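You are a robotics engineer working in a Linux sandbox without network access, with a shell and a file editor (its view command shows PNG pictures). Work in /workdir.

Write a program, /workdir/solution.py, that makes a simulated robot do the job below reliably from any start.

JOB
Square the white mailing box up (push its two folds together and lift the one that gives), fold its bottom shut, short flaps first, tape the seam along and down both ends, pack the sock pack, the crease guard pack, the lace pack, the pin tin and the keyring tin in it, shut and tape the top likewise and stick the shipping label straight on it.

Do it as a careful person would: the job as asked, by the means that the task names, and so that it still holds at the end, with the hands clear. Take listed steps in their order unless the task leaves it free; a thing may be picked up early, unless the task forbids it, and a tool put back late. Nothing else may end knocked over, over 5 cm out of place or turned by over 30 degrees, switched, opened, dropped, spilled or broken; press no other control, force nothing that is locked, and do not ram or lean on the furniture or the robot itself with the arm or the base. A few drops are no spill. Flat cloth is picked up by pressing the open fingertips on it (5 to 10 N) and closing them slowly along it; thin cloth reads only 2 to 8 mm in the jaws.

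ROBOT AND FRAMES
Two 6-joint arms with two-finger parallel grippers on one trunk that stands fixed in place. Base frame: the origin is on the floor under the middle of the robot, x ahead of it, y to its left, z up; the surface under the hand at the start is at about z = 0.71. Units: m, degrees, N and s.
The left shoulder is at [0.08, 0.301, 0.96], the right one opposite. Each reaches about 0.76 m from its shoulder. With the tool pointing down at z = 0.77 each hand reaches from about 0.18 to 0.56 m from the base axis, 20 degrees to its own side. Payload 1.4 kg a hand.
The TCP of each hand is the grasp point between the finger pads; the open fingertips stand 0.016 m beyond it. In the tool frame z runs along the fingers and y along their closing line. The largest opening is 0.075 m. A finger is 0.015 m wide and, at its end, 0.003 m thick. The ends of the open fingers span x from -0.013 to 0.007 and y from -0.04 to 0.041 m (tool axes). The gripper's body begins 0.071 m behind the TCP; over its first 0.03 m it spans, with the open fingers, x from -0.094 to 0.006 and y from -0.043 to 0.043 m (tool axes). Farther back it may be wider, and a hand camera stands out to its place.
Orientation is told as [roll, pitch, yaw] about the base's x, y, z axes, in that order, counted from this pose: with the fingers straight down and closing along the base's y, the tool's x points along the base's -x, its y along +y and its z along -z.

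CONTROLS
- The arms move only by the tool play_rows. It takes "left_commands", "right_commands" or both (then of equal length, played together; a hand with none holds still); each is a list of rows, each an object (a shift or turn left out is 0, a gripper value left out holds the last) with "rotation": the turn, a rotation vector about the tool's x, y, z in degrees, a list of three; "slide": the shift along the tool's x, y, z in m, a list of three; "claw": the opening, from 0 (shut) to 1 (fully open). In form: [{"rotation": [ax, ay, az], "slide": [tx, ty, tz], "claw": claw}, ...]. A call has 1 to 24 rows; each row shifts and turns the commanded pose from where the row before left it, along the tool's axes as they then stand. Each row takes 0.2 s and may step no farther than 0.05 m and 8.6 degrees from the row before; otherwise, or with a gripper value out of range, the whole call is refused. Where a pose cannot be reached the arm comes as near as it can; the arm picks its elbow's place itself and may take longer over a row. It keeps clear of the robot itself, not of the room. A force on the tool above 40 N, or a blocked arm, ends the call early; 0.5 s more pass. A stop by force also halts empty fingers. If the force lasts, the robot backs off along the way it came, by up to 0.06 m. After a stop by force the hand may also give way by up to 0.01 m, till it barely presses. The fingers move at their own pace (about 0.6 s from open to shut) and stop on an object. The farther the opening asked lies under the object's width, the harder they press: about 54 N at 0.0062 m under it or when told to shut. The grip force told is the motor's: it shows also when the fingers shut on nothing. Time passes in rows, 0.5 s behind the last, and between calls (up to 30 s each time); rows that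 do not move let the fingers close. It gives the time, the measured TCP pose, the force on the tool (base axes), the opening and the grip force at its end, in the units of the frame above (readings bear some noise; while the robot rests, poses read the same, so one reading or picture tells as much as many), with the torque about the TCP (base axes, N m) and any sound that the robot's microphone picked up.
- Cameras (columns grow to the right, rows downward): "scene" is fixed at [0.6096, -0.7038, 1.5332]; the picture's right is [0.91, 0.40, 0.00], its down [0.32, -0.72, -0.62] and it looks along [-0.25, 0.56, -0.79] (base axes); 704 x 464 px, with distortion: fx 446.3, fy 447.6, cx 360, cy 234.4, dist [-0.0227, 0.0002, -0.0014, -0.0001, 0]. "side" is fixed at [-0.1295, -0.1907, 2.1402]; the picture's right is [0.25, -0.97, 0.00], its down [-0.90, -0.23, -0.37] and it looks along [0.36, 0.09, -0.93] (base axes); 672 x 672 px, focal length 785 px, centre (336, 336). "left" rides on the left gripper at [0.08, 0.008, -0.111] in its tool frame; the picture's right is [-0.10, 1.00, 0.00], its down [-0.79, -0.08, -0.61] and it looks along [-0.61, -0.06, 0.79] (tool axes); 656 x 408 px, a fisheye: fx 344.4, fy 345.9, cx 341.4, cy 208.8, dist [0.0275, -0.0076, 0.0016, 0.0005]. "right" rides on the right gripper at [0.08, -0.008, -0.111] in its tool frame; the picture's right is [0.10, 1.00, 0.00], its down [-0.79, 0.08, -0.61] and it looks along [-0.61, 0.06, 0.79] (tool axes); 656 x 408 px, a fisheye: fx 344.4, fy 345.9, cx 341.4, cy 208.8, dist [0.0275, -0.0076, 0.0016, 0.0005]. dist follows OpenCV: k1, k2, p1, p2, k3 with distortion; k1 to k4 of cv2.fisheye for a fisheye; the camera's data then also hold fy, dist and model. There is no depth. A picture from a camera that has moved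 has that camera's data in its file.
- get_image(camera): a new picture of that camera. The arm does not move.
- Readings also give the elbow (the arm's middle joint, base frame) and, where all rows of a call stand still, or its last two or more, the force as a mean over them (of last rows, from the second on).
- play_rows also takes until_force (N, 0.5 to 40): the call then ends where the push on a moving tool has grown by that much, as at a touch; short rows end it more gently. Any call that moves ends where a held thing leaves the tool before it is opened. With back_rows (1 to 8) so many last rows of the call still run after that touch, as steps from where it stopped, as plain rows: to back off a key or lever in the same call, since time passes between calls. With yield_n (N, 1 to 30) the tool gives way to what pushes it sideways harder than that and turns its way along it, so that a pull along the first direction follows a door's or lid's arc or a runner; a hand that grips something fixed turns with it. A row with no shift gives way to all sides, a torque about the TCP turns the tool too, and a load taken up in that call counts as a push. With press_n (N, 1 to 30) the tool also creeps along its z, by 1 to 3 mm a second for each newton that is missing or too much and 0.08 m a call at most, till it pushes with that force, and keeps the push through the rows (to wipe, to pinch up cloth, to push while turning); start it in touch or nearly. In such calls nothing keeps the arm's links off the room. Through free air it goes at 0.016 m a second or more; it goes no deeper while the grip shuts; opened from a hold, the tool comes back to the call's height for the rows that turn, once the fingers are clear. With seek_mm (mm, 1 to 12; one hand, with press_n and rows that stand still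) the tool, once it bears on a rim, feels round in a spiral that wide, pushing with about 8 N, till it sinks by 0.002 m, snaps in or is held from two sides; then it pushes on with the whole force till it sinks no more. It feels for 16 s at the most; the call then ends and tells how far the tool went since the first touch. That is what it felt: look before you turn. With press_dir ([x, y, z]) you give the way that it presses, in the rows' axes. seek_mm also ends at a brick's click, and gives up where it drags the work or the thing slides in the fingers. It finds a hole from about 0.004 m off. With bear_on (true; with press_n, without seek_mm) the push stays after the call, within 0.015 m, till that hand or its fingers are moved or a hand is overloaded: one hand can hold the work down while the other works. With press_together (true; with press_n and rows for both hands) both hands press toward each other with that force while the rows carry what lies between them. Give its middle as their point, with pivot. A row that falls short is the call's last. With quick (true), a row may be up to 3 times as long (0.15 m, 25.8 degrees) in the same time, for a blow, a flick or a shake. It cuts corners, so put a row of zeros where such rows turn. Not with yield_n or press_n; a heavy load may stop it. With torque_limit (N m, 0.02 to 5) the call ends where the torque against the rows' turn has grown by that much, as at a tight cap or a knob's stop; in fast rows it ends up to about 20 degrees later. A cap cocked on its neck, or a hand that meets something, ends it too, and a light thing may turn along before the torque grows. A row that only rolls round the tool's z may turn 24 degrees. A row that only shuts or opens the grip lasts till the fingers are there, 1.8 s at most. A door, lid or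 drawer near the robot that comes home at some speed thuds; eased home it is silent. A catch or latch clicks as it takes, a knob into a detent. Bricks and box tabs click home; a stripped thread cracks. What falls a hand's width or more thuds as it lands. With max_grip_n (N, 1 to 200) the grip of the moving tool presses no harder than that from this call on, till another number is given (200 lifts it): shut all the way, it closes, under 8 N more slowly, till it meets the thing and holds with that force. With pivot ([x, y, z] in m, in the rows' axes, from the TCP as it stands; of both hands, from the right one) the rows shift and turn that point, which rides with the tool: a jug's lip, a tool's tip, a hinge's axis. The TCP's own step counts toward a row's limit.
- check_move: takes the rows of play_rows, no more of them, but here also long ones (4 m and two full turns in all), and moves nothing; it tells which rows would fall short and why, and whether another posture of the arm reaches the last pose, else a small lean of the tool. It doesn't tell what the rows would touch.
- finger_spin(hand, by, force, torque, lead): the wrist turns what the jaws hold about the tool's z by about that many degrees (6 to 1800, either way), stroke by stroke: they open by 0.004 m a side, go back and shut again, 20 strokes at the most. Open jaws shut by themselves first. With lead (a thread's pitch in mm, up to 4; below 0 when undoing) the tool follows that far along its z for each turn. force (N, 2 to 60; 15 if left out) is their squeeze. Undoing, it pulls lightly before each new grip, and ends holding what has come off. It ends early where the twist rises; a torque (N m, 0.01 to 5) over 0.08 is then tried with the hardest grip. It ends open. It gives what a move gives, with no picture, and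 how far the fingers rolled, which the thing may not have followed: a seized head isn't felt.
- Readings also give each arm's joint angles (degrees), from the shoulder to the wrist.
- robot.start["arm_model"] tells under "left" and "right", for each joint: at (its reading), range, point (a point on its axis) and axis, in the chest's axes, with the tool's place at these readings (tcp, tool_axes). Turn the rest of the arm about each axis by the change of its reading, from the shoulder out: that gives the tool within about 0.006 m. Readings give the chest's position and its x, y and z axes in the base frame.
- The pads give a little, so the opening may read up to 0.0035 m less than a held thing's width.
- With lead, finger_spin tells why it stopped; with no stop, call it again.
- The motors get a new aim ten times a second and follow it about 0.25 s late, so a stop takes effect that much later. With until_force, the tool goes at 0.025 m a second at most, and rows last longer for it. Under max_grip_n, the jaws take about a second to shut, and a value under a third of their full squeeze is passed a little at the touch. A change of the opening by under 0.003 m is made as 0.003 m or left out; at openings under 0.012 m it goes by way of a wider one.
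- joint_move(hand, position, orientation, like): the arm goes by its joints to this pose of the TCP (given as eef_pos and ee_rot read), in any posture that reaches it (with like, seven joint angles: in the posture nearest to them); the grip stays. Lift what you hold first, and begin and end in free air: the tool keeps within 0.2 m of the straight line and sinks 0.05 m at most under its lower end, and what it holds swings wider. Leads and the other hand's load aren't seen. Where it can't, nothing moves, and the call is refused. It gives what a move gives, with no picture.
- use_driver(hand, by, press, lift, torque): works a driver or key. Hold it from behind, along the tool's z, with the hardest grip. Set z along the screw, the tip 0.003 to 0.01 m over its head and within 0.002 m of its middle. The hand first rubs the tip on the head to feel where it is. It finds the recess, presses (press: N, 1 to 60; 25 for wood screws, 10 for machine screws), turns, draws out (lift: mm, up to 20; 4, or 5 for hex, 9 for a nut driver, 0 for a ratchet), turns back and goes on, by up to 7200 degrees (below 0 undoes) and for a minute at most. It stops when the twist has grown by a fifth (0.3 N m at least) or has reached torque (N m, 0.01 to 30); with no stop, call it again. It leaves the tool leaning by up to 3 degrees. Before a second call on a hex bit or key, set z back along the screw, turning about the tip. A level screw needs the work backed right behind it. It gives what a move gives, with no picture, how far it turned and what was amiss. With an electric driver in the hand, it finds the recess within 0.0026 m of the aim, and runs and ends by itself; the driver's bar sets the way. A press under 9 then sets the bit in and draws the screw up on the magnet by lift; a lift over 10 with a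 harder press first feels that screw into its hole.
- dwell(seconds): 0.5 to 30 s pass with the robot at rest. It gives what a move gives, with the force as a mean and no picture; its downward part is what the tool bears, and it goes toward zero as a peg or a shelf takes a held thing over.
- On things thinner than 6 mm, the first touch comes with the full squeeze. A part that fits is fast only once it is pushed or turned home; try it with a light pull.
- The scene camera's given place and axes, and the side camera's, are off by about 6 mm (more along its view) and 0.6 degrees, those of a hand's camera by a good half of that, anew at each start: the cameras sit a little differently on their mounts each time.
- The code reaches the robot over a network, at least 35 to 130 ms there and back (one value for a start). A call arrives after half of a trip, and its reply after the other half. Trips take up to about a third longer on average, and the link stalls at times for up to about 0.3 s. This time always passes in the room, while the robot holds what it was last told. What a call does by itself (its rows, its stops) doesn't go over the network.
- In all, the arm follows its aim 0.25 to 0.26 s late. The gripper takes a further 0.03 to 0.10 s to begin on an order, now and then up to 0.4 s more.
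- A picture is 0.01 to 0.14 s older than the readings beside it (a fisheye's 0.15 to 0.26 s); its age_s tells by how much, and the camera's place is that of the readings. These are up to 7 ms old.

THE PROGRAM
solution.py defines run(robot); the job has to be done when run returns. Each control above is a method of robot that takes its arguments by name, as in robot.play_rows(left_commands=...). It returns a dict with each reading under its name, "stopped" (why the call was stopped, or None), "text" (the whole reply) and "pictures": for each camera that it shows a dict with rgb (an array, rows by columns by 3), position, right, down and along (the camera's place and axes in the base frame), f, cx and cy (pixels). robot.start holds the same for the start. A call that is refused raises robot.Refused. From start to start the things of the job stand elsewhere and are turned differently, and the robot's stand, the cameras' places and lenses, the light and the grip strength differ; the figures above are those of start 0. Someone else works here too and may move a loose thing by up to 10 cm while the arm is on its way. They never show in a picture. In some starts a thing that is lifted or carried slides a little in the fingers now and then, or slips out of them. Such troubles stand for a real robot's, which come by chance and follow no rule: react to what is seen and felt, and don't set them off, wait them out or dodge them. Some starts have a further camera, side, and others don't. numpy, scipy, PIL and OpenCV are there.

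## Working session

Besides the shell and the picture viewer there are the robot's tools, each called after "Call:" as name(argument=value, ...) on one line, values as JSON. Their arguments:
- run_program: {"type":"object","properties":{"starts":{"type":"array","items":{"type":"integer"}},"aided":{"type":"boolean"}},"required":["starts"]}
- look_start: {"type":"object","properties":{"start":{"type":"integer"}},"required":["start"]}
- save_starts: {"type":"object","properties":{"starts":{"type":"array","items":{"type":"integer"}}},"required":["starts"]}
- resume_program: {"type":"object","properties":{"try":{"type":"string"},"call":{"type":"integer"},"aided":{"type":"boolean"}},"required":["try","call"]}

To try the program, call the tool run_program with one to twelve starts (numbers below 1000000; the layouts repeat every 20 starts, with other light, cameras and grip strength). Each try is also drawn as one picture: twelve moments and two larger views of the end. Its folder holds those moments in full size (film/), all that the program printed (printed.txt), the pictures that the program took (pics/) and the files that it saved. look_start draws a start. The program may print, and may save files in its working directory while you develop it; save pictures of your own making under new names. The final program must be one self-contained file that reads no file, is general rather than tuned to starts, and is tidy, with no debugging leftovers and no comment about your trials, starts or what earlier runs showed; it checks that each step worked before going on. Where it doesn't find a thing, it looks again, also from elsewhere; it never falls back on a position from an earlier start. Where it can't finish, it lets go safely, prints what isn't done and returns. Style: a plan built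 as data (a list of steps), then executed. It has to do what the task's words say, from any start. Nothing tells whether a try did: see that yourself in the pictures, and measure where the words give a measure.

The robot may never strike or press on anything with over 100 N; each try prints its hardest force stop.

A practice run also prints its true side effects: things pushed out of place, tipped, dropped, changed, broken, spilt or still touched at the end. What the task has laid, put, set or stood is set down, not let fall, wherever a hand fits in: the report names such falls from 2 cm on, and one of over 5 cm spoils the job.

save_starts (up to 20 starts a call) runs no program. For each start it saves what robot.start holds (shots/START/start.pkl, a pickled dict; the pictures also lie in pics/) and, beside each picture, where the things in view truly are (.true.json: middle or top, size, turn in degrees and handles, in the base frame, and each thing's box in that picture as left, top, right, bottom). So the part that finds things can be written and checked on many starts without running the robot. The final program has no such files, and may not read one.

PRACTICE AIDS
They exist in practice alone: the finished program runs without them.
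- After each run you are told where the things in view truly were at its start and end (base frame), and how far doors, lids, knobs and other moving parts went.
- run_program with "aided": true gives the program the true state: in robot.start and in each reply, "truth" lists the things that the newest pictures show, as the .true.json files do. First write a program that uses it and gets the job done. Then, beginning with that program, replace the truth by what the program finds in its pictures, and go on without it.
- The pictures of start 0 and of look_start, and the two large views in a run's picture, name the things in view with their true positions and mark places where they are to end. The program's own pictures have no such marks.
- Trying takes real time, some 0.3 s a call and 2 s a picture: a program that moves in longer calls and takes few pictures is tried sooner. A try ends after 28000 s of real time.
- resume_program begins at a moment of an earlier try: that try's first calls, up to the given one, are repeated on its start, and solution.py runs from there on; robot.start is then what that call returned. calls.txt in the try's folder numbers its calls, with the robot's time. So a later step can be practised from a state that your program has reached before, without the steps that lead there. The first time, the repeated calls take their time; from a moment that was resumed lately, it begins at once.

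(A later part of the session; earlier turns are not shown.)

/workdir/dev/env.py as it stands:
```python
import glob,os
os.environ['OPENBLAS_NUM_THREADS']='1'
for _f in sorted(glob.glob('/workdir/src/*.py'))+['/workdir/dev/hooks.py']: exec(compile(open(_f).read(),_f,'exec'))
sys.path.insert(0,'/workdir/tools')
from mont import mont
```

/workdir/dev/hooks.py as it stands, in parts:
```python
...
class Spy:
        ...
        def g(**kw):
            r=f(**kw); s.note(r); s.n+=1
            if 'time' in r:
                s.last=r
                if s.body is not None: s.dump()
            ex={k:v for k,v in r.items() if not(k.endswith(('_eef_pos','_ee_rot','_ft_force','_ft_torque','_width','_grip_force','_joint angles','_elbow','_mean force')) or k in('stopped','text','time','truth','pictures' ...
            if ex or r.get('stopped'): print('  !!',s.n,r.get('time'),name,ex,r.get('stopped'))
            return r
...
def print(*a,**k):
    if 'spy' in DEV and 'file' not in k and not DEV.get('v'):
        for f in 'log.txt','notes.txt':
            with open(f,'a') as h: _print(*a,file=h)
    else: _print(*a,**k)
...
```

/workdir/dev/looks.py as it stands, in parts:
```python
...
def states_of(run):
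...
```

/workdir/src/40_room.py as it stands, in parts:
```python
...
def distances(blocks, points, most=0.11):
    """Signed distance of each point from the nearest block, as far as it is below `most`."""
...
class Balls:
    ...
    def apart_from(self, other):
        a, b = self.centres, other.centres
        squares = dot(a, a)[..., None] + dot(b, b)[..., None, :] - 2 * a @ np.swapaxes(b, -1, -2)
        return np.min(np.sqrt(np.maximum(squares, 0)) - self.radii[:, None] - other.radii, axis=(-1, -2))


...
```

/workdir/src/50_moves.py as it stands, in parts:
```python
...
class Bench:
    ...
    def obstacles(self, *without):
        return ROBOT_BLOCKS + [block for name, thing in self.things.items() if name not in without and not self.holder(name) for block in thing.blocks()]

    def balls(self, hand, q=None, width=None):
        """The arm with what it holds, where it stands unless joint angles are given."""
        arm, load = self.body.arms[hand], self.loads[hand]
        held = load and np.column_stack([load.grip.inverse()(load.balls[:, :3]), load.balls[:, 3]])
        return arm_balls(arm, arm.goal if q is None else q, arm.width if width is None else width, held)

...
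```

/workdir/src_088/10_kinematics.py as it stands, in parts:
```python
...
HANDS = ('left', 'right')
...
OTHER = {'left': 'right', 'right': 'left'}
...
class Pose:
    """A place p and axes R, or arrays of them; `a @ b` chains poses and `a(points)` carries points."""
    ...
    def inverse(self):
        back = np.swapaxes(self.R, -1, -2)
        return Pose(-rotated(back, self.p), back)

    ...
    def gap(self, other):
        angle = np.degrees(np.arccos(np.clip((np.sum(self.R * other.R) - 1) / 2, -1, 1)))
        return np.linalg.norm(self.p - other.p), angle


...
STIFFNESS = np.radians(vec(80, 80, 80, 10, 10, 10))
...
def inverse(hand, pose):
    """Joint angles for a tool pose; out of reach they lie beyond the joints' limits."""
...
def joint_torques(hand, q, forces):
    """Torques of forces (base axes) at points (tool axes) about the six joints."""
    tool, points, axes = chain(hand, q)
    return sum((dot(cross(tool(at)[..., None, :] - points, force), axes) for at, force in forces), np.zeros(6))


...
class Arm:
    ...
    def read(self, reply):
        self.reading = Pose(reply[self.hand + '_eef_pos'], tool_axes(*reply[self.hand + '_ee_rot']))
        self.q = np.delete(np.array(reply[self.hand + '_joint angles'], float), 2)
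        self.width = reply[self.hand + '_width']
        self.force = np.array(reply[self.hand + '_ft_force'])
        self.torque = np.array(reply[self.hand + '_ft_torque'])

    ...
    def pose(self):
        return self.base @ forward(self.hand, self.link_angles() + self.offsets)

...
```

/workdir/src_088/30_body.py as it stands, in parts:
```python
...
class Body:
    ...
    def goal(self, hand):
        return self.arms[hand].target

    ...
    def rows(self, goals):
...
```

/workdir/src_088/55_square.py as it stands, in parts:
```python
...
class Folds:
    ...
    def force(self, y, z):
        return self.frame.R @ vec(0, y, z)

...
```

```bash
cd /workdir && cat > dev/b1.py <<'EOF'
exec(open('/workdir/dev/looks.py').read())
S=states_of(sys.argv[1])
for c in map(int,sys.argv[2:]):
    print('---',c)
    for n in range(c-1,c+3):
        if n not in S: continue
        b=S[n][1](); 
        for h in HANDS:
            a=b.body.arms[h]; B=b.balls(h,a.q); d=distances(b.obstacles(),B.centres)-B.radii; k=d.argmin()
            if h=='right' or n==c: print(n,h[0],'goal',a.goal.round(),'q',a.q.round(),'F',a.force.round(),'tcp',a.pose.p.round(3),'clear %.0f ball %d'%(d[k]*1000,k),B.centres[k].round(2),'apart %.0f'%(1000*B.apart_from(b.balls(OTHER[h]))),b.loads[h] and b.loads[h].name)
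EOF
python3 dev/b1.py 088_start167 258 334 956 1089; python3 dev/b1.py 088_start172 277 502; sed -n 150,156p src/10_kinematics.py
```

```text
--- 258
257 r goal [-23.  56.  57.  72.  95. -26.] q [-24.  57.  57.  72.  95. -27.] F [-0.  1. -6.] tcp [ 0.438 -0.492  0.831] clear 51 ball 42 [ 0.61 -0.51  0.84] apart 658 tape gun
258 l goal [-31.  -1. 103.  73.  87. -47.] q [-31.  -1. 103.  73.  88. -46.] F [ 1. -1. -2.] tcp [0.268 0.446 0.989] clear 64 ball 33 [0.29 0.44 1.23] apart 135 None
258 r goal [ 54.  38.  75. -31. 110.  95.] q [-24.  57.  56.  72.  95. -27.] F [ 1. -1. -6.] tcp [ 0.436 -0.494  0.833] clear 52 ball 42 [ 0.61 -0.51  0.84] apart 658 tape gun
259 r goal [ 54.  38.  75. -31. 110.  95.] q [ 27.  43.  70.  -6. 109.  71.] F [ 0.  1. -2.] tcp [ 0.678 -0.008  0.988] clear 64 ball 45 [ 0.48 -0.09  1.11] apart 368 tape gun
260 r goal [ 27.  44.  70.  -4. 109.  71.] q [ 27.  44.  70.  -4. 109.  71.] F [ 0.  0. -2.] tcp [ 0.675 -0.007  0.983] clear 64 ball 45 [ 0.48 -0.09  1.11] apart 368 tape gun
--- 334
333 r goal [-33.  -3. 104.  71.  86. -50.] q [-33.  -3. 103.  71.  86. -50.] F [ 2. -2.  1.] tcp [ 0.27  -0.449  0.992] clear 64 ball 33 [ 0.29 -0.44  1.24] apart 237 None
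334 l goal [ 2.  8. 96. -2. 32. 71.] q [ 2.  8. 97. -4. 32. 72.] F [ 0.  0. -7.] tcp [0.489 0.127 1.176] clear 64 ball 45 [0.37 0.29 1.22] apart 73 tape gun
334 r goal [ 12. -26.  97.  22.  47. -95.] q [-33.  -3. 103.  71.  86. -50.] F [2. 0. 2.] tcp [ 0.268 -0.45   0.991] clear 64 ball 33 [ 0.29 -0.44  1.24] apart 237 None
335 r goal [ 12. -26.  97.  22.  47. -95.] q [ 11. -26.  98.  23.  46. -95.] F [ 1. -0. -0.] tcp [ 0.392 -0.153  1.29 ] clear 64 ball 33 [ 0.19 -0.28  1.33] apart 74 None
336 r goal [ 12. -26.  98.  23.  46. -95.] q [ 12. -26.  98.  23.  46. -95.] F [ 0.  1. -1.] tcp [ 0.391 -0.152  1.291] clear 64 ball 33 [ 0.19 -0.28  1.33] apart 74 None
--- 956
955 r goal [ 53.  37.  77. -33. 105.  96.] q [ 53.  38.  77. -32. 104.  97.] F [ 2.  4. -3.] tcp [0.487 0.238 1.117] clear 64 ball 45 [0.34 0.04 1.12] apart 132 tape gun
956 l goal [-31.  -1. 103.  73.  87. -47.] q [-31.  -1. 103.  72.  87. -48.] F [-2. -1. -2.] tcp [0.271 0.449 0.988] clear 64 ball 33 [0.29 0.44 1.23] apart 143 None
956 r goal [ 53.  37.  77. -33. 105.  96.] q [ 53.  38.  77. -32. 104.  97.] F [ 2.  3. -2.] tcp [0.484 0.241 1.116] clear 64 ball 45 [0.34 0.04 1.12] apart 132 tape gun
957 r goal [ 53.  37.  77. -33. 105.  96.] q [ 53.  38.  78. -31. 105.  97.] F [ 1.  1. -2.] tcp [0.486 0.238 1.11 ] clear 64 ball 45 [0.34 0.04 1.12] apart 133 tape gun
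958 r goal [ 53.  38.  78. -29. 105.  97.] q [ 53.  38.  78. -29. 105.  97.] F [-0.  1. -2.] tcp [0.488 0.237 1.1  ] clear 64 ball 45 [0.34 0.04 1.11] apart 130 tape gun
--- 1089
1088 r goal [ 52.  36. 110. -54.  90.  39.] q [ 51.  44.  88. -49. 118.  96.] F [-0. -1. -4.] tcp [0.533 0.188 1.036] clear 64 ball 45 [0.35 0.03 1.03] apart 141 tape gun
1089 l goal [-31.  -1. 103.  73.  87. -47.] q [-31.  -2. 104.  71.  88. -47.] F [-2. -1. -2.] tcp [0.268 0.451 0.985] clear 64 ball 33 [0.29 0.44 1.23] apart 193 None
1089 r goal [ 52.  36. 110. -54.  90.  39.] q [ 52.  38. 110. -53.  90.  40.] F [ 4.  3. -1.] tcp [0.421 0.181 0.907] clear 52 ball 30 [0.3  0.12 0.88] apart 194 tape gun
1090 r goal [ 52.  36. 110. -54.  90.  39.] q [ 52.  38. 110. -51.  90.  40.] F [ 1. -1.  0.] tcp [0.417 0.176 0.893] clear 42 ball 30 [0.3  0.12 0.87] apart 196 tape gun
1091 r goal [ 52.  38. 110. -49.  90.  40.] q [ 52.  38. 110. -49.  90.  40.] F [ 1. -0.  0.] tcp [0.415 0.175 0.887] clear 38 ball 30 [0.3  0.11 0.87] apart 198 tape gun
--- 277
276 r goal [ -2.  30. 135.  27.  90.  -6.] q [ -1.  29. 136.  29.  89.  -6.] F [ 0. -2. 11.] tcp [ 0.227 -0.305  0.755] clear 8 ball 13 [ 0.32 -0.26  0.79] apart 419 None
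277 l goal [  9. -11. 118.  63.  75.  23.] q [  9. -10. 119.  63.  75.  23.] F [-1.  1.  2.] tcp [0.266 0.21  0.967] clear 58 ball 30 [0.17 0.22 1.07] apart 411 None
277 r goal [ -2.  12. 131.  49.  90.  -6.] q [ -1.  29. 136.  29.  90.  -6.] F [-1. -1. 13.] tcp [ 0.226 -0.305  0.755] clear 1 ball 40 [ 0.43 -0.33  0.74] apart 419 tape gun
278 r goal [ -2.  12. 131.  49.  90.  -6.] q [ -1.  18. 134.  40.  90.  -6.] F [ 5.  0. -1.] tcp [ 0.234 -0.306  0.805] clear -24 ball 37 [ 0.16 -0.3   0.8 ] apart 420 tape gun
279 r goal [ -1.  19. 134.  39.  90.  -6.] q [ -1.  19. 134.  39.  90.  -6.] F [ 1. -0. -2.] tcp [ 0.235 -0.306  0.799] clear -23 ball 37 [ 0.16 -0.3   0.8 ] apart 420 tape gun
--- 502
501 r goal [ -2.  29. 135.  28.  90.  -7.] q [ -2.  27. 136.  29.  90.  -7.] F [-2. -1. 14.] tcp [ 0.237 -0.31   0.76 ] clear -5 ball 3 [ 0.23 -0.3   0.75] apart 544 None
502 l goal [-31.   1. 101.  75.  86. -43.] q [-31.   1. 101.  75.  86. -44.] F [ 0. -1. -0.] tcp [0.272 0.454 0.992] clear 64 ball 33 [0.29 0.44 1.24] apart 547 None
502 r goal [ -2.  29. 135.  28.  90.  -7.] q [ -2.  27. 135.  29.  90.  -7.] F [ 1. -1. 16.] tcp [ 0.237 -0.31   0.76 ] clear -5 ball 3 [ 0.23 -0.3   0.75] apart 544 None
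503 r goal [ -2.  29. 135.  28.  90.  -7.] q [ -2.  28. 135.  30.  91.  -7.] F [ 0.  1. -0.] tcp [ 0.23  -0.31   0.758] clear 6 ball 3 [ 0.22 -0.29  0.75] apart 546 None
504 r goal [ -2.  28. 135.  30.  90.  -7.] q [ -2.  28. 135.  30.  90.  -7.] F [ 0. -0. -1.] tcp [ 0.23  -0.31   0.758] clear 0 ball 3 [ 0.22 -0.29  0.75] apart 545 None
# ---------------------------------------------------------------- the arms

JOINT_LOW = vec(-148, -88, 28, -87, 3, -117)
JOINT_HIGH = vec(173, 118, 174, 87, 177, 117)
JOINT_PACE = vec(5, 4, 4, 7, 7, 7)
JOINT_LAG = vec(0, 0, 0, 1.2, 1.2, 1.2)
STIFFNESS = np.radians(vec(80, 80, 80, 10, 10, 10))
```

```bash
cd /workdir && cat > dev/b2.py <<'EOF'
exec(open('/workdir/dev/looks.py').read())
S=states_of(sys.argv[1]); rows=[]
prev=None
for n in sorted(S):
    b=S[n][1]()
    if prev is not None and n==prev[0]+1:
        for h in HANDS:
            aim=prev[1].body.arms[h].aim; a=b.body.arms[h]; d,ang=aim.gap(a.reading); qa=inverse(h,aim[None] if 0 else Pose(aim.p[None],aim.R[None]))[0]
            rows.append((n-1,h,d*1000,ang,np.linalg.norm(prev[1].body.arms[h].push),(qa-a.q).round(1),a.force.round(),prev[1].body.arms[h].trim.round(1)))
    prev=n,b
flag=list(map(int,sys.argv[2:]))
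for r in rows:
    if r[0] in flag and r[1]=='right' or r[0]+1 in flag and r[1]=='right': print('*' if r[0] in flag else ' ',r[0],r[1],'%.0f mm %.1f deg push %.0f'%r[2:5],*r[5:])
free=[r for r in rows if r[4]<.1 and r[0] not in flag]; free.sort(key=lambda r:-r[2])
print('largest free'); 
for r in free[:8]: print(r[0],r[1],'%.0f mm %.1f deg push %.0f'%r[2:5],*r[5:])
print('pct',np.percentile([r[2] for r in free],[50,90,99]))
EOF
python3 dev/b2.py 088_start167 258 334 956 1089; python3 dev/b2.py 088_start177 | tail -6; grep -l "was blocked" runs/*/log.txt runs/*/printed.txt 2>/dev/null | cut -d/ -f2 | sort -u | tr '\n' ' '
```

```text
  257 right 28 mm 4.0 deg push 0 [ 0.1 -3.3 -0.8  0.1 -0.4  0.3] [ 1. -1. -6.] [ 0.  -0.6  0.3 -0.   0.   0.1]
* 258 right 374 mm 54.1 deg push 0 [ 27.   -8.5   3.6 -30.2   1.7  23.8] [ 0.  1. -2.] [0. 0. 0. 0. 0. 0.]
  333 right 6 mm 0.8 deg push 0 [-0.3 -0.9  1.   0.1  0.7 -0.1] [2. 0. 2.] [0. 0. 0. 0. 0. 0.]
* 334 right 19 mm 3.6 deg push 0 [ 1.1  0.  -1.7 -1.1 -0.  -0.8] [ 1. -0. -0.] [0. 0. 0. 0. 0. 0.]
  955 right 53 mm 8.6 deg push 0 [ 0.1 -1.8 -0.6 -6.4 -0.2 -1. ] [ 2.  3. -2.] [0. 0. 0. 0. 0. 0.]
* 956 right 86 mm 12.5 deg push 0 [-0.5 -3.8 -0.8 -8.3  0.7 -2.5] [ 1.  1. -2.] [-0.  -0.2  0.  -0.7  0.2 -0.1]
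  1088 right 71 mm 11.2 deg push 0 [ 0.2 -4.2 -0.2 -6.7 -0.8 -1.9] [ 4.  3. -1.] [0. 0. 0. 0. 0. 0.]
* 1089 right 85 mm 14.0 deg push 0 [ 0.2 -4.4 -0.6 -9.  -0.7 -1.4] [ 1. -1.  0.] [0. 0. 0. 0. 0. 0.]
largest free
953 right 549 mm 76.1 deg push 0 [ 44.8   0.5   9.5 -37.8 -12.4  34.4] [ 8.  1. -2.] [0. 0. 0. 0. 0. 0.]
975 right 409 mm 56.6 deg push 0 [ 54.5   5.2  -1.4 -47.4   5.1  88.1] [ 4. -1.  1.] [0. 0. 0. 0. 0. 0.]
259 right 377 mm 55.1 deg push 0 [ 27.   -8.6   3.6 -31.4   1.8  23.8] [ 0.  0. -2.] [0. 0. 0. 0. 0. 0.]
431 left 255 mm 49.5 deg push 0 [ 30.7  -8.6  10.  -28.   -2.6 -17.2] [ 4. -1.  2.] [0. 0. 0. 0. 0. 0.]
208 left 244 mm 22.2 deg push 0 [ 25.3 -23.7 -17.7  30.9  21.8  23.4] [-2.  1. -2.] [0. 0. 0. 0. 0. 0.]
676 left 219 mm 54.5 deg push 0 [ -1.5  -1.1  34.2  -5.7 -10.9  47.5] [ 5. -2.  1.] [0. 0. 0. 0. 0. 0.]
709 left 194 mm 36.5 deg push 0 [-6.1 -7.2 32.7 -6.6 -5.1 28.6] [ 4. -1. -1.] [0. 0. 0. 0. 0. 0.]
346 right 162 mm 28.0 deg push 0 [ 17.8  -4.1   1.1 -13.   -1.7  -7.5] [3. 1. 3.] [0. 0. 0. 0. 0. 0.]
pct [10.074 44.705 91.654]
610 left 239 mm 70.4 deg push 0 [-13.4   4.7  29.8  -1.3  -5.8  58.5] [-5.  2. -2.] [0. 0. 0. 0. 0. 0.]
112 right 201 mm 49.9 deg push 0 [ 27.6 -12.8   1.9  -4.5  -0.8 -19.3] [ 5. -2.  1.] [0. 0. 0. 0. 0. 0.]
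112 left 184 mm 34.7 deg push 0 [  6.7  -8.4  23.1  15.8  14.6 -32.3] [-1.  0. -2.] [0. 0. 0. 0. 0. 0.]
449 right 182 mm 16.0 deg push 0 [-23.5  -6.7  -5.7  14.    9.6 -17.5] [ 1.  1. -2.] [0. 0. 0. 0. 0. 0.]
548 left 163 mm 80.9 deg push 0 [-22.6  14.8   8.6   1.2 -17.2  56.9] [ 4. -0. -1.] [0. 0. 0. 0. 0. 0.]
pct [ 9.013 34.839 97.977]
012_start0 014_start0 058_start40 085_start107 085_start110 085_start115 088_start167 
```

```bash
cd /workdir && grep -n "def load" -B1 -A8 src/10_kinematics.py; grep -n "^def joint_torques" -A14 src/10_kinematics.py; grep -n "DEAD_BAND =\|MOST_TRIM" src/10_kinematics.py; cat > dev/b3.py <<'EOF'
exec(open('/workdir/dev/looks.py').read())
for r in sys.argv[1:]:
    S=states_of(r); o=[]
    for l in open('/workdir/runs/%s/notes.txt'%r):
        w=l.split()
        if len(w)>1 and w[1]=='meet':
            c=int(w[0]); g=[]
            for n in range(c+2,c+14):
                if n not in S or n+1 not in S: continue
                b,b2=S[n][1](),S[n+1][1]()
                for h in HANDS:
                    a=b.body.arms[h]
                    if b.loads[h] and np.abs(a.goal-b2.body.arms[h].q).max()<3:
                        g.append((*a.aim.gap(b2.body.arms[h].reading),np.linalg.norm(joint_torques(h,a.goal,a.carried)/STIFFNESS),b.gun_hold))
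            for hold in sorted({x[3] for x in g}):
                m=max(x for x in g if x[3]==hold); o.append('%d:%.0f/%.0f(%.1f)'%(hold,m[0]*1000,m[1],m[2]))
    print(r[-3:],*o,flush=True)
EOF
(python3 dev/b3.py 088_start167 088_start163 & python3 dev/b3.py 088_start165 088_start177; wait)
```

```text
255-
256:    def load(self, q, push):
257-        """Joint torques from what the hand carries and from the force with which it pushes."""
258-        return joint_torques(self.hand, q, self.carried + [(self.contact, -push)])
259-
260-    def sag(self, q, push):
261-        return FLEX * (own_weight_torques(self.hand, q) + self.load(q, push))
262-
263-    def link_angles(self):
264-        return self.q + self.sag(self.q, self.push) - BACKLASH * self.slide
213:def joint_torques(hand, q, forces):
214-    """Torques of forces (base axes) at points (tool axes) about the six joints."""
215-    tool, points, axes = chain(hand, q)
216-    return sum((dot(cross(tool(at)[..., None, :] - points, force), axes) for at, force in forces), np.zeros(6))
217-
218-
219-def own_weight_torques(hand, q):
220-    tool, points, axes = chain(hand, q)
221-    centres = np.vstack([(points[1:4] + points[2:5]) / 2, points[4] + 0.04 * tool.R[:, 2], tool((-0.029, 0, -0.09))])
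222-    weights = np.triu(np.ones((6, 6)))[:, 1:] * vec(11.8, 9.8, 3.9, 3.4, 5.9)
223-    levers = weights @ centres - weights.sum(axis=1)[:, None] * points
224-    return np.sum(cross(levers, -Z) * axes, axis=1)
225-
226-
227-class Arm:
157:DEAD_BAND = vec(0.3, 0.92, 0.8, 0.62, 0.7, 0.55)
158:MOST_TRIM = vec(2, 2, 2, 6, 6, 6)
165 1:24/5(4.4) 0:17/4(5.0) 1:35/7(5.6) 2:26/7(5.4) 3:32/7(6.6) 2:48/9(5.2) 1:17/4(3.9) 0:25/4(5.1) 1:34/8(6.0) 2:28/8(5.6) 3:30/7(6.2) 2:27/5(4.0)
167 1:62/10(5.5) 1:46/8(4.2) 0:58/7(5.0) 0:79/13(5.6) 1:55/10(6.0) 1:52/10(5.9) 2:22/8(5.5) 3:42/8(6.6) 2:22/5(4.0) 1:86/13(5.6) 0:31/5(5.0) 1:85/14(5.9) 2:35/7(5.5)
177 1:40/8(5.5) 0:23/5(5.1) 1:58/9(5.6) 2:35/8(4.7) 2:22/6(5.3) 3:38/8(7.5) 2:38/8(4.9) 0:35/5(5.6) 1:43/8(5.4) 0:19/4(5.3) 1:51/10(5.2) 2:24/7(5.4) 3:45/8(7.0) 2:35/7(2.9)
163 1:51/9(4.7) 0:40/8(5.0) 1:63/11(5.2) 2:28/6(4.9) 3:55/9(7.0) 2:43/9(4.5) 1:59/10(5.3) 0:52/8(5.4) 1:33/8(5.8) 2:42/8(5.5) 3:49/9(6.7) 2:42/7(3.1)
```

```bash
cd /workdir; ls; wc -l src/*.py; ls runs | tail -12
```

```text
dev
pics
runs
shots
solution.py
src
src_085
src_087
src_088
src_v1
src_v2
start0
state
tools
view
   285 src/10_kinematics.py
   206 src/20_cameras.py
   215 src/30_body.py
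   303 src/40_room.py
   177 src/50_moves.py
   111 src/51_fit.py
    48 src/52_sight.py
   235 src/53_find.py
     9 src/54_shapes.py
   213 src/55_square.py
   153 src/60_box.py
   152 src/62_flaps.py
   203 src/65_tape.py
   169 src/70_pack.py
    76 src/75_label.py
    96 src/90_plan.py
  2651 total
087_start149
087_start152
087_start157
087_start158
088_start163
088_start165
088_start167
088_start169
088_start172
088_start175
088_start177
088_start179
```

```bash
cd /workdir; cat src/30_body.py src/50_moves.py
```

```text
# ---------------------------------------------------------------- moving and looking

def straight(start, end, step=0.03, swing=6.0, least=1):
    """Poses along a straight line, without the first."""
    distance, angle = start.gap(end)
    count = int(np.ceil(max(distance / step, angle / swing, least, 1)))
    return [start.toward(end, i / count) for i in range(1, count + 1)]


def stretched(path, count):
    """A path of joint angles spread over `count` rows, without its first point."""
    path = np.array(path)
    at = np.linspace(0, len(path) - 1, count + 1)[1:]
    return np.column_stack([np.interp(at, np.arange(len(path)), column) for column in path.T])


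def for_hand(value, hand):
    return value[hand] if isinstance(value, dict) else value


class Body:
    """Both arms and all cameras. Poses given to it are true poses; it allows for friction and load."""

    def __init__(self, robot):
        self.robot = robot
        self.arms = {hand: Arm(hand, robot.start) for hand in HANDS}
        self.lenses = {hand: self.view(hand, robot.start) for hand in HANDS}
        self.interrupted = None
        self.heard = ''

    def call(self, control, **arguments):
        reply = getattr(self.robot, control)(**arguments)
        for arm in self.arms.values():
            arm.read(reply)
        self.heard = str(reply.get('heard'))
        return reply

    def pose(self, hand):
        return self.arms[hand].pose

    def goal(self, hand):
        return self.arms[hand].target

    def commands(self, hand, states):
        """Motor poses that bring the arm through states, a row each. The slow wrist joints are led."""
        arm, out = self.arms[hand], []
        pace = np.gradient(np.vstack([arm.goal, states[:, :6]]), axis=0)[1:]
        pace[-1] = 0
        for q, push, lead in zip(states[:, :6], states[:, 6:], np.clip(pace * JOINT_LAG, -4, 4)):
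            arm.slide = np.clip(arm.slide + (q - arm.goal) / 0.3, -1, 1)
            arm.goal, arm.push = q, push
            motors = q + lead + DEAD_BAND * arm.slide - arm.load(q, push) / STIFFNESS + arm.trim
            out.append(forward(hand, np.clip(motors, JOINT_LOW, JOINT_HIGH)))
        return out

    def play(self, goals, claw=None, rest=0, **options):
        """Run states, a row each, on one or both arms. False if the robot cut the move short."""
        count = max(len(path) for path in goals.values())
        goals = {hand: stretched([self.arms[hand].state, *path], count) for hand, path in goals.items()}
        parts = np.array_split(np.arange(count), int(np.ceil((count + rest) / 22)))
        for part in parts:
            rows = self.rows({hand: path[part] for hand, path in goals.items()})
            for hand in rows:
                rows[hand] += [{} for _ in range(rest if part is parts[-1] else 0)]
                if claw is not None:
                    rows[hand][0]['claw'] = float(np.clip(for_hand(claw, hand) / 0.075, 0, 1))
            if not self.send(rows, **options):
                return False
        return True

    def rows(self, goals):
        aims = {hand: [self.arms[hand].aim] + self.commands(hand, path) for hand, path in goals.items()}
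        rows = {hand: [] for hand in goals}
        for steps in zip(*(zip(a, a[1:]) for a in aims.values())):
            gaps = [start.gap(end) for start, end in steps]
            parts = max(1, *(int(np.ceil(max(distance / 0.048, angle / 8.4))) for distance, angle in gaps))
            for hand, (start, end) in zip(aims, steps):
                between = [start.toward(end, k / parts) for k in range(parts)] + [end]
                for before, after in zip(between, between[1:]):
                    change = before.inverse() @ after
                    rows[hand].append({'slide': change.p.tolist(), 'rotation': turn_vector(change.R).tolist()})
                self.arms[hand].aim = end
        return rows

    def send(self, rows, **options):
        for first in range(0, max(map(len, rows.values())), 24):
            reply = self.call('play_rows', **{h + '_commands': r[first:first + 24] for h, r in rows.items()}, **options)
            short = [f'{key}: {value}' for key, value in reply.items() if 'out of reach' in key or 'short' in key]
            if reply['stopped'] or short:
                self.interrupted = reply['stopped'] or short[0]
                for hand in rows:
                    self.take_up(hand)
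                return False
        return True

    def must(self, finished):
        if not finished:
            raise Failed(f'a move was cut short ({self.interrupted})')

    def take_up(self, hand):
        """Make the robot's commanded pose known again after it changed it by itself."""
        arm = self.arms[hand]
        reply = self.call('dwell', seconds=0.5)
        arm.aim, arm.goal, arm.push, arm.trim, arm.slide = arm.reading, arm.q, np.zeros(3), np.zeros(6), np.zeros(6)
        try:
            self.call('joint_move', hand=hand, position=list(reply[hand + '_eef_pos']),
                      orientation=list(reply[hand + '_ee_rot']), like=list(reply[hand + '_joint angles']))
        except self.robot.Refused:
            pass

    def states(self, hand, poses, push=(0, 0, 0)):
        """The arm's states for poses and for one force, or a force for each pose."""
        poses = list(poses)
        states = np.array([self.arms[hand].solve(*pair) for pair in zip(poses, np.broadcast_to(push, (len(poses), 3)))])
        if joint_margin(states[:, :6]).min() < -1.5:
            raise Failed(f'the {hand} hand cannot reach where it has to go')
        return states

    def follow(self, paths, push={}, **options):
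        """Run tool poses, a row each."""
        return self.play({hand: self.states(hand, poses, push.get(hand, 0 * Z)) for hand, poses in paths.items()}, **options)

    def move(self, targets, push={}, step=0.03, swing=6.0, **options):
        """Straight lines to the targets, on which the pushes change evenly to the given ones."""
        change = max(np.linalg.norm(push.get(hand, 0 * Z) - self.arms[hand].push) for hand in targets)
        paths = {hand: straight(self.goal(hand), pose, step, swing, change / 3) for hand, pose in targets.items()}
        ramps = {hand: stretched([self.arms[hand].push, push.get(hand, 0 * Z)], len(path)) for hand, path in paths.items()}
        return self.follow(paths, ramps, **options)

    def swing(self, targets, **options):
        """To the targets with every joint turning evenly."""
        paths = {}
        for hand, pose in targets.items():
            start, end = self.arms[hand].state, self.states(hand, [pose])[0]
            paths[hand] = stretched([start, end], max(1, int(np.ceil(np.max(np.abs(end - start)[:6] / JOINT_PACE)))))
        return self.play(paths, **options)

    def withdraw(self, shifts, **options):
        """Ease off what the hands push, then move them away."""
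        self.move({hand: self.goal(hand) for hand in shifts})
        return self.move({hand: self.goal(hand).shifted(shift) for hand, shift in shifts.items()}, step=0.01, **options)

    def stay(self, hands, **options):
        return self.play({hand: [self.arms[hand].state] for hand in hands}, **options)

    def settle(self, hands, within=0.0015, tries=4):
        """Correct the commands until the joints stand at their goals. True if they do."""
        self.stay(hands, rest=1)
        for _ in range(tries):
            off = []
            for hand in hands:
                arm = self.arms[hand]
                distance, angle = forward(hand, arm.goal).gap(arm.reading)
                if distance > within or angle > 400 * within:
                    miss = arm.goal - arm.q
                    fix = np.abs(miss) > 0.15
                    arm.trim = np.clip(arm.trim + np.where(miss * arm.slide > 0, 0.85, 0.2) * miss * fix, -MOST_TRIM, MOST_TRIM)
                    arm.slide = np.where(fix, np.sign(miss), arm.slide)
                    off.append(hand)
            if not off:
                return True
            self.stay(off, rest=2)
        return False

    def insist(self, targets):
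        """Shift the goals until hands that drag something along have come to their targets."""
        for _ in range(3):
            errors = {hand: (pose(TIP) - self.pose(hand)(TIP)) * (1, 1, 0) for hand, pose in targets.items()}
            note('insist', *(error * 1000 for error in errors.values()), verbose=1) #DEV
            if max(map(np.linalg.norm, errors.values())) > 0.0035:
                self.move({hand: self.goal(hand).shifted(np.clip(0.8 * error, -0.015, 0.015)) for hand, error in errors.items()},
                          {hand: self.arms[hand].push for hand in targets}, step=0.005, rest=2)

    def grip(self, hands, width, force=200):
        self.stay(hands, claw=width, rest=4, max_grip_n=force)

    def view(self, name, reply):
        view = View(name, reply['pictures'][name])
        if name in HANDS:
            arm = self.arms[name]
            view.mask_gripper(arm.mount or arm.reading.inverse() @ view.pose, arm.width)
            view.pose = arm.pose @ arm.mount if arm.mount else view.pose
        return view

    def look(self, name):
        return self.view(name, self.robot.get_image(camera=name))


def placed(hand, x, y, z, roll=0.0, pitch=0.0, yaw=0.0):
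    """A pose given for the left hand, mirrored for the right one."""
    s = SIDE[hand]
    return Pose((x, s * y, z), tool_axes(s * roll, pitch, s * yaw))


OUTER_VIEWS = [(0.30, 0.42, 0.98, 0, 0, 0), (0.38, 0.44, 0.91, 0, 10, -55), (0.30, 0.32, 0.92, -40, -15, -30),
               (0.39, 0.36, 0.90, 10, 8, 25), (0.33, 0.36, 1.08, 0, -45, -25)]
INNER_VIEWS = [(0.30, 0.10, 0.98, 0, 0, 0), (0.33, 0.05, 0.91, -5, 0, -85), (0.33, 0.24, 0.98, 35, -25, 10),
               (0.35, 0.10, 0.90, 5, 0, 35), (0.30, 0.12, 0.95, -35, -10, 10)]
REST = (0.27, 0.45, 0.99, 0, -5, -15)


def survey(body):
    """Photograph the table from many postures and calibrate the arms by it. Gives the pictures."""
    shots = []
    body.swing({hand: placed(hand, *REST) for hand in HANDS}, claw=0.075)
    for inner in HANDS:
        for near, far in zip(INNER_VIEWS, OUTER_VIEWS):
            body.swing({inner: placed(inner, *near), OTHER[inner]: placed(OTHER[inner], *far)}, rest=5)
            for hand, arm in body.arms.items():
                shots.append((body.look(hand), arm.link_angles(), arm.reading))
        body.swing({hand: placed(hand, *REST) for hand in HANDS})
    calibrate(body.arms, shots)
    return [view for view, _, _ in shots]


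# ---------------------------------------------------------------- the workplace and free moves in it

GUN, FEEDER, BOARDS = 'tape gun', 'label feeder', ('prize board', 'work board')


class Load(NamedTuple):
    """A thing in a hand. The hand's grip, balls that fill the thing, and its two points are told in its own axes."""
    name: str
    grip: Pose
    width: float
    balls: np.ndarray
    weight: float = 0.0
    centre: np.ndarray = 0 * Z
    contact: np.ndarray = 0 * Z

    def fills(self, arm):
        return abs(arm.width - self.width + 0.001) < 0.006


class Bench:
    """The robot with what it knows of its workplace."""

    def __init__(self, body):
        self.body = body
        self.things = {}
        self.homes = {}
        self.loads = dict.fromkeys(HANDS)
        self.gun_hold = None
        self.labelled = False
        self.attempt = 0

    @property
    def box(self):
        return self.things['box']

    @box.setter
    def box(self, box):
        self.things['box'] = box

    def holder(self, name):
        return next((hand for hand, load in self.loads.items() if load and load.name == name), None)

    def load(self, hand, load):
        """From now on the hand carries this load, or none."""
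        arm = self.body.arms[hand]
        target, self.loads[hand] = arm.target, load
        arm.carried, arm.contact = ([(load.grip.inverse()(load.centre), -load.weight * Z)], load.grip.inverse()(load.contact)) if load else ([], TIP)
        arm.goal = arm.solve(target, arm.push)[:6]

    def obstacles(self, *without):
        return ROBOT_BLOCKS + [block for name, thing in self.things.items() if name not in without and not self.holder(name) for block in thing.blocks()]

    def balls(self, hand, q=None, width=None):
        """The arm with what it holds, where it stands unless joint angles are given."""
        arm, load = self.body.arms[hand], self.loads[hand]
        held = load and np.column_stack([load.grip.inverse()(load.balls[:, :3]), load.balls[:, 3]])
        return arm_balls(arm, arm.goal if q is None else q, arm.width if width is None else width, held)

    def idle(self, hand):
        """The arm as it would stand at rest."""
        return self.balls(hand, self.body.arms[hand].roughly(placed(hand, *REST)))

    def route(self, hand, goal, other):
        """A free path of joint angles to `goal`, straight or by way of two detours."""
        start, blocks = self.body.arms[hand].goal, self.obstacles()
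        share = np.linspace(0, 1, 31)
        tents = np.array([np.interp(share, (0, 1 / 3, 2 / 3, 1), peak) for peak in ((0, 1, 0, 0), (0, 0, 1, 0))]).T

        def paths(detours):
            return start + share[:, None] * (goal - start) + tents @ detours.reshape(-1, 2, 6)

        def room(q):
            balls = self.balls(hand, q)
            return np.minimum(balls.clear_of(blocks), balls.apart_from(other) - 0.01)

        first, last = room(np.array([start, goal])) - 0.002
        wanted = np.minimum(0.032, np.minimum(first + 0.09 * share, last + 0.09 * (1 - share)))

        def score(detours):
            q = paths(detours)
            lack = np.maximum(wanted - room(q), np.maximum(-1.5 - joint_margin(q), 0) / 100).clip(0).max(axis=1)
            return -lack - np.abs(detours).mean(axis=1) * 1e-4

        detours = np.zeros(12)
        if score(detours[None])[0] < 0:
            span = np.tile(vec(35, 40, 50, 50, 40, 40), 2)
            detours, best = search(score, -span, span, count=120)
            if best < -0.02:
                raise Failed(f'the {hand} hand finds no free way')
        path = paths(detours)[0]
        effort = np.cumsum(np.r_[0, np.max(np.abs(np.diff(path, axis=0)) / JOINT_PACE, axis=1) + 1e-6])
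        at = np.linspace(0, effort[-1], int(np.ceil(effort[-1])) + 1)[1:]
        return np.column_stack([np.interp(at, effort, column) for column in path.T] + [0 * at] * 3)

    def travel(self, targets, claw=None, rest=0):
        """Bring the hands to poses in free air, together where they stay apart. Fingers shut first and open last."""
        body = self.body
        goals = {hand: body.states(hand, [pose])[0, :6] for hand, pose in targets.items()}
        wanted = {hand: 0 if self.loads[hand] else body.arms[hand].width if claw is None else for_hand(claw, hand) for hand in targets}
        narrow = {hand: min(width, body.arms[hand].width) for hand, width in wanted.items()}
        for hand, width in narrow.items():
            body.arms[hand].width, body.arms[hand].trim = width, np.zeros(6)
        standing = {hand: self.balls(hand) for hand in HANDS}
        order = sorted(goals, key=lambda hand: -self.balls(hand, goals[hand]).apart_from(standing[OTHER[hand]]))
        paths = {}
        for hand in order:
            paths[hand] = self.route(hand, goals[hand], standing[OTHER[hand]])
            standing[hand] = self.balls(hand, goals[hand])
        turns = [{hand: path} for hand, path in paths.items()]
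        if len(paths) == 2:
            left, right = (self.balls(hand, stretched([body.arms[hand].state, *paths[hand]], 30)[:, :6]) for hand in HANDS)
            if left.apart_from(right).min() > min(0.04, standing['left'].apart_from(standing['right']) - 0.002):
                turns = [paths]
        for moves in turns:
            body.must(body.play(moves, claw=None if claw is None else narrow, rest=rest * (wanted == narrow)))
        if wanted != narrow:
            body.stay(targets, claw=wanted, rest=3)

    def retire(self, hands=HANDS):
        self.travel({hand: placed(hand, *REST) for hand in hands})

    def keep_hold(self, hand):
        """Fails if the fingers show that they no longer have the load, which is then to be sought below them."""
        load = self.loads[hand]
        if not load.fills(self.body.arms[hand]):
            self.load(hand, None)
            if load.name in self.things:
                thing, lost = self.things[load.name], self.body.pose(hand) @ load.grip.inverse()
                self.things[load.name] = thing.at(Pose((*lost.p[:2], thing.pose.p[2]), rz(heading(lost.axis(0)))))
            raise Failed(f'the {load.name} is not in the {hand} hand')

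    def back_off(self):
        """Get the hands out of whatever they touch, keeping what they carry."""
        body = self.body
        body.call('dwell', seconds=0.5)
        for hand, arm in body.arms.items():
            with suppress(Failed):
                if self.loads[hand]:
                    self.keep_hold(hand)
            body.stay([hand], claw=None if self.loads[hand] else max(arm.width + 0.012, 0.03), rest=3)
        for hand in HANDS:
            back = Z if self.loads[hand] else unit(0.3 * Z - body.goal(hand).axis(2))
            for distance in 0.05, 0.025:
                with suppress(Failed):
                    if self.balls(hand).clear_of(self.obstacles()) < 0.04:
                        body.withdraw({hand: distance * back})

    def posture(self, hand, poses, boxes, axes, freedom, width=0.0, others=None, push=0 * Z):
        """The tool axes that leave the arm most room in `poses(axes)`, which are shared out among some states of the box.

        They differ from `axes` by no more than the angles of `freedom` about the tool's y, x and z. The command for a push
        lies well beyond the true pose, and the robot wants that clear of its trunk too."""
        arm, room = self.body.arms[hand], self.obstacles('box')
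        scenes = [box.blocks() for box in boxes]
        others = self.balls(OTHER[hand]) if others is None else others

        def turned(rows):
            return axes @ ry(rows[..., 0]) @ rx(rows[..., 1]) @ rz(rows[..., 2])

        def score(rows):
            q = arm.roughly(poses(turned(rows)[:, None]))
            balls = self.balls(hand, q, width)
            rest = balls.without_tips()
            parts = np.split(rest.centres, len(scenes), axis=1)
            own = np.hstack([Balls(part, rest.radii).clear_of(scene) for part, scene in zip(parts, scenes)])
            command = q - arm.load(q, push) / STIFFNESS
            margins = (joint_margin(q) / 12, rest.clear_of(room) / 0.02, own / 0.008, balls.apart_from(others) / 0.025,
                       joint_margin(command) / 6, self.balls(hand, command, width).clear_of(ROBOT_BLOCKS) / 0.012 - 0.8)
            return np.minimum(np.min(np.broadcast_arrays(*margins), axis=(0, 2)), 1) - np.hypot(rows[:, 0], rows[:, 1]) / 100 - np.abs(rows[:, 2]) / 1000

        best, margin = search(score, -np.array(freedom), freedom, count=100)
        note('posture', hand, best.round(), margin) #DEV
        if margin < -0.8:
            raise Failed(f'the {hand} hand finds no posture for its work')
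        return turned(best)
```

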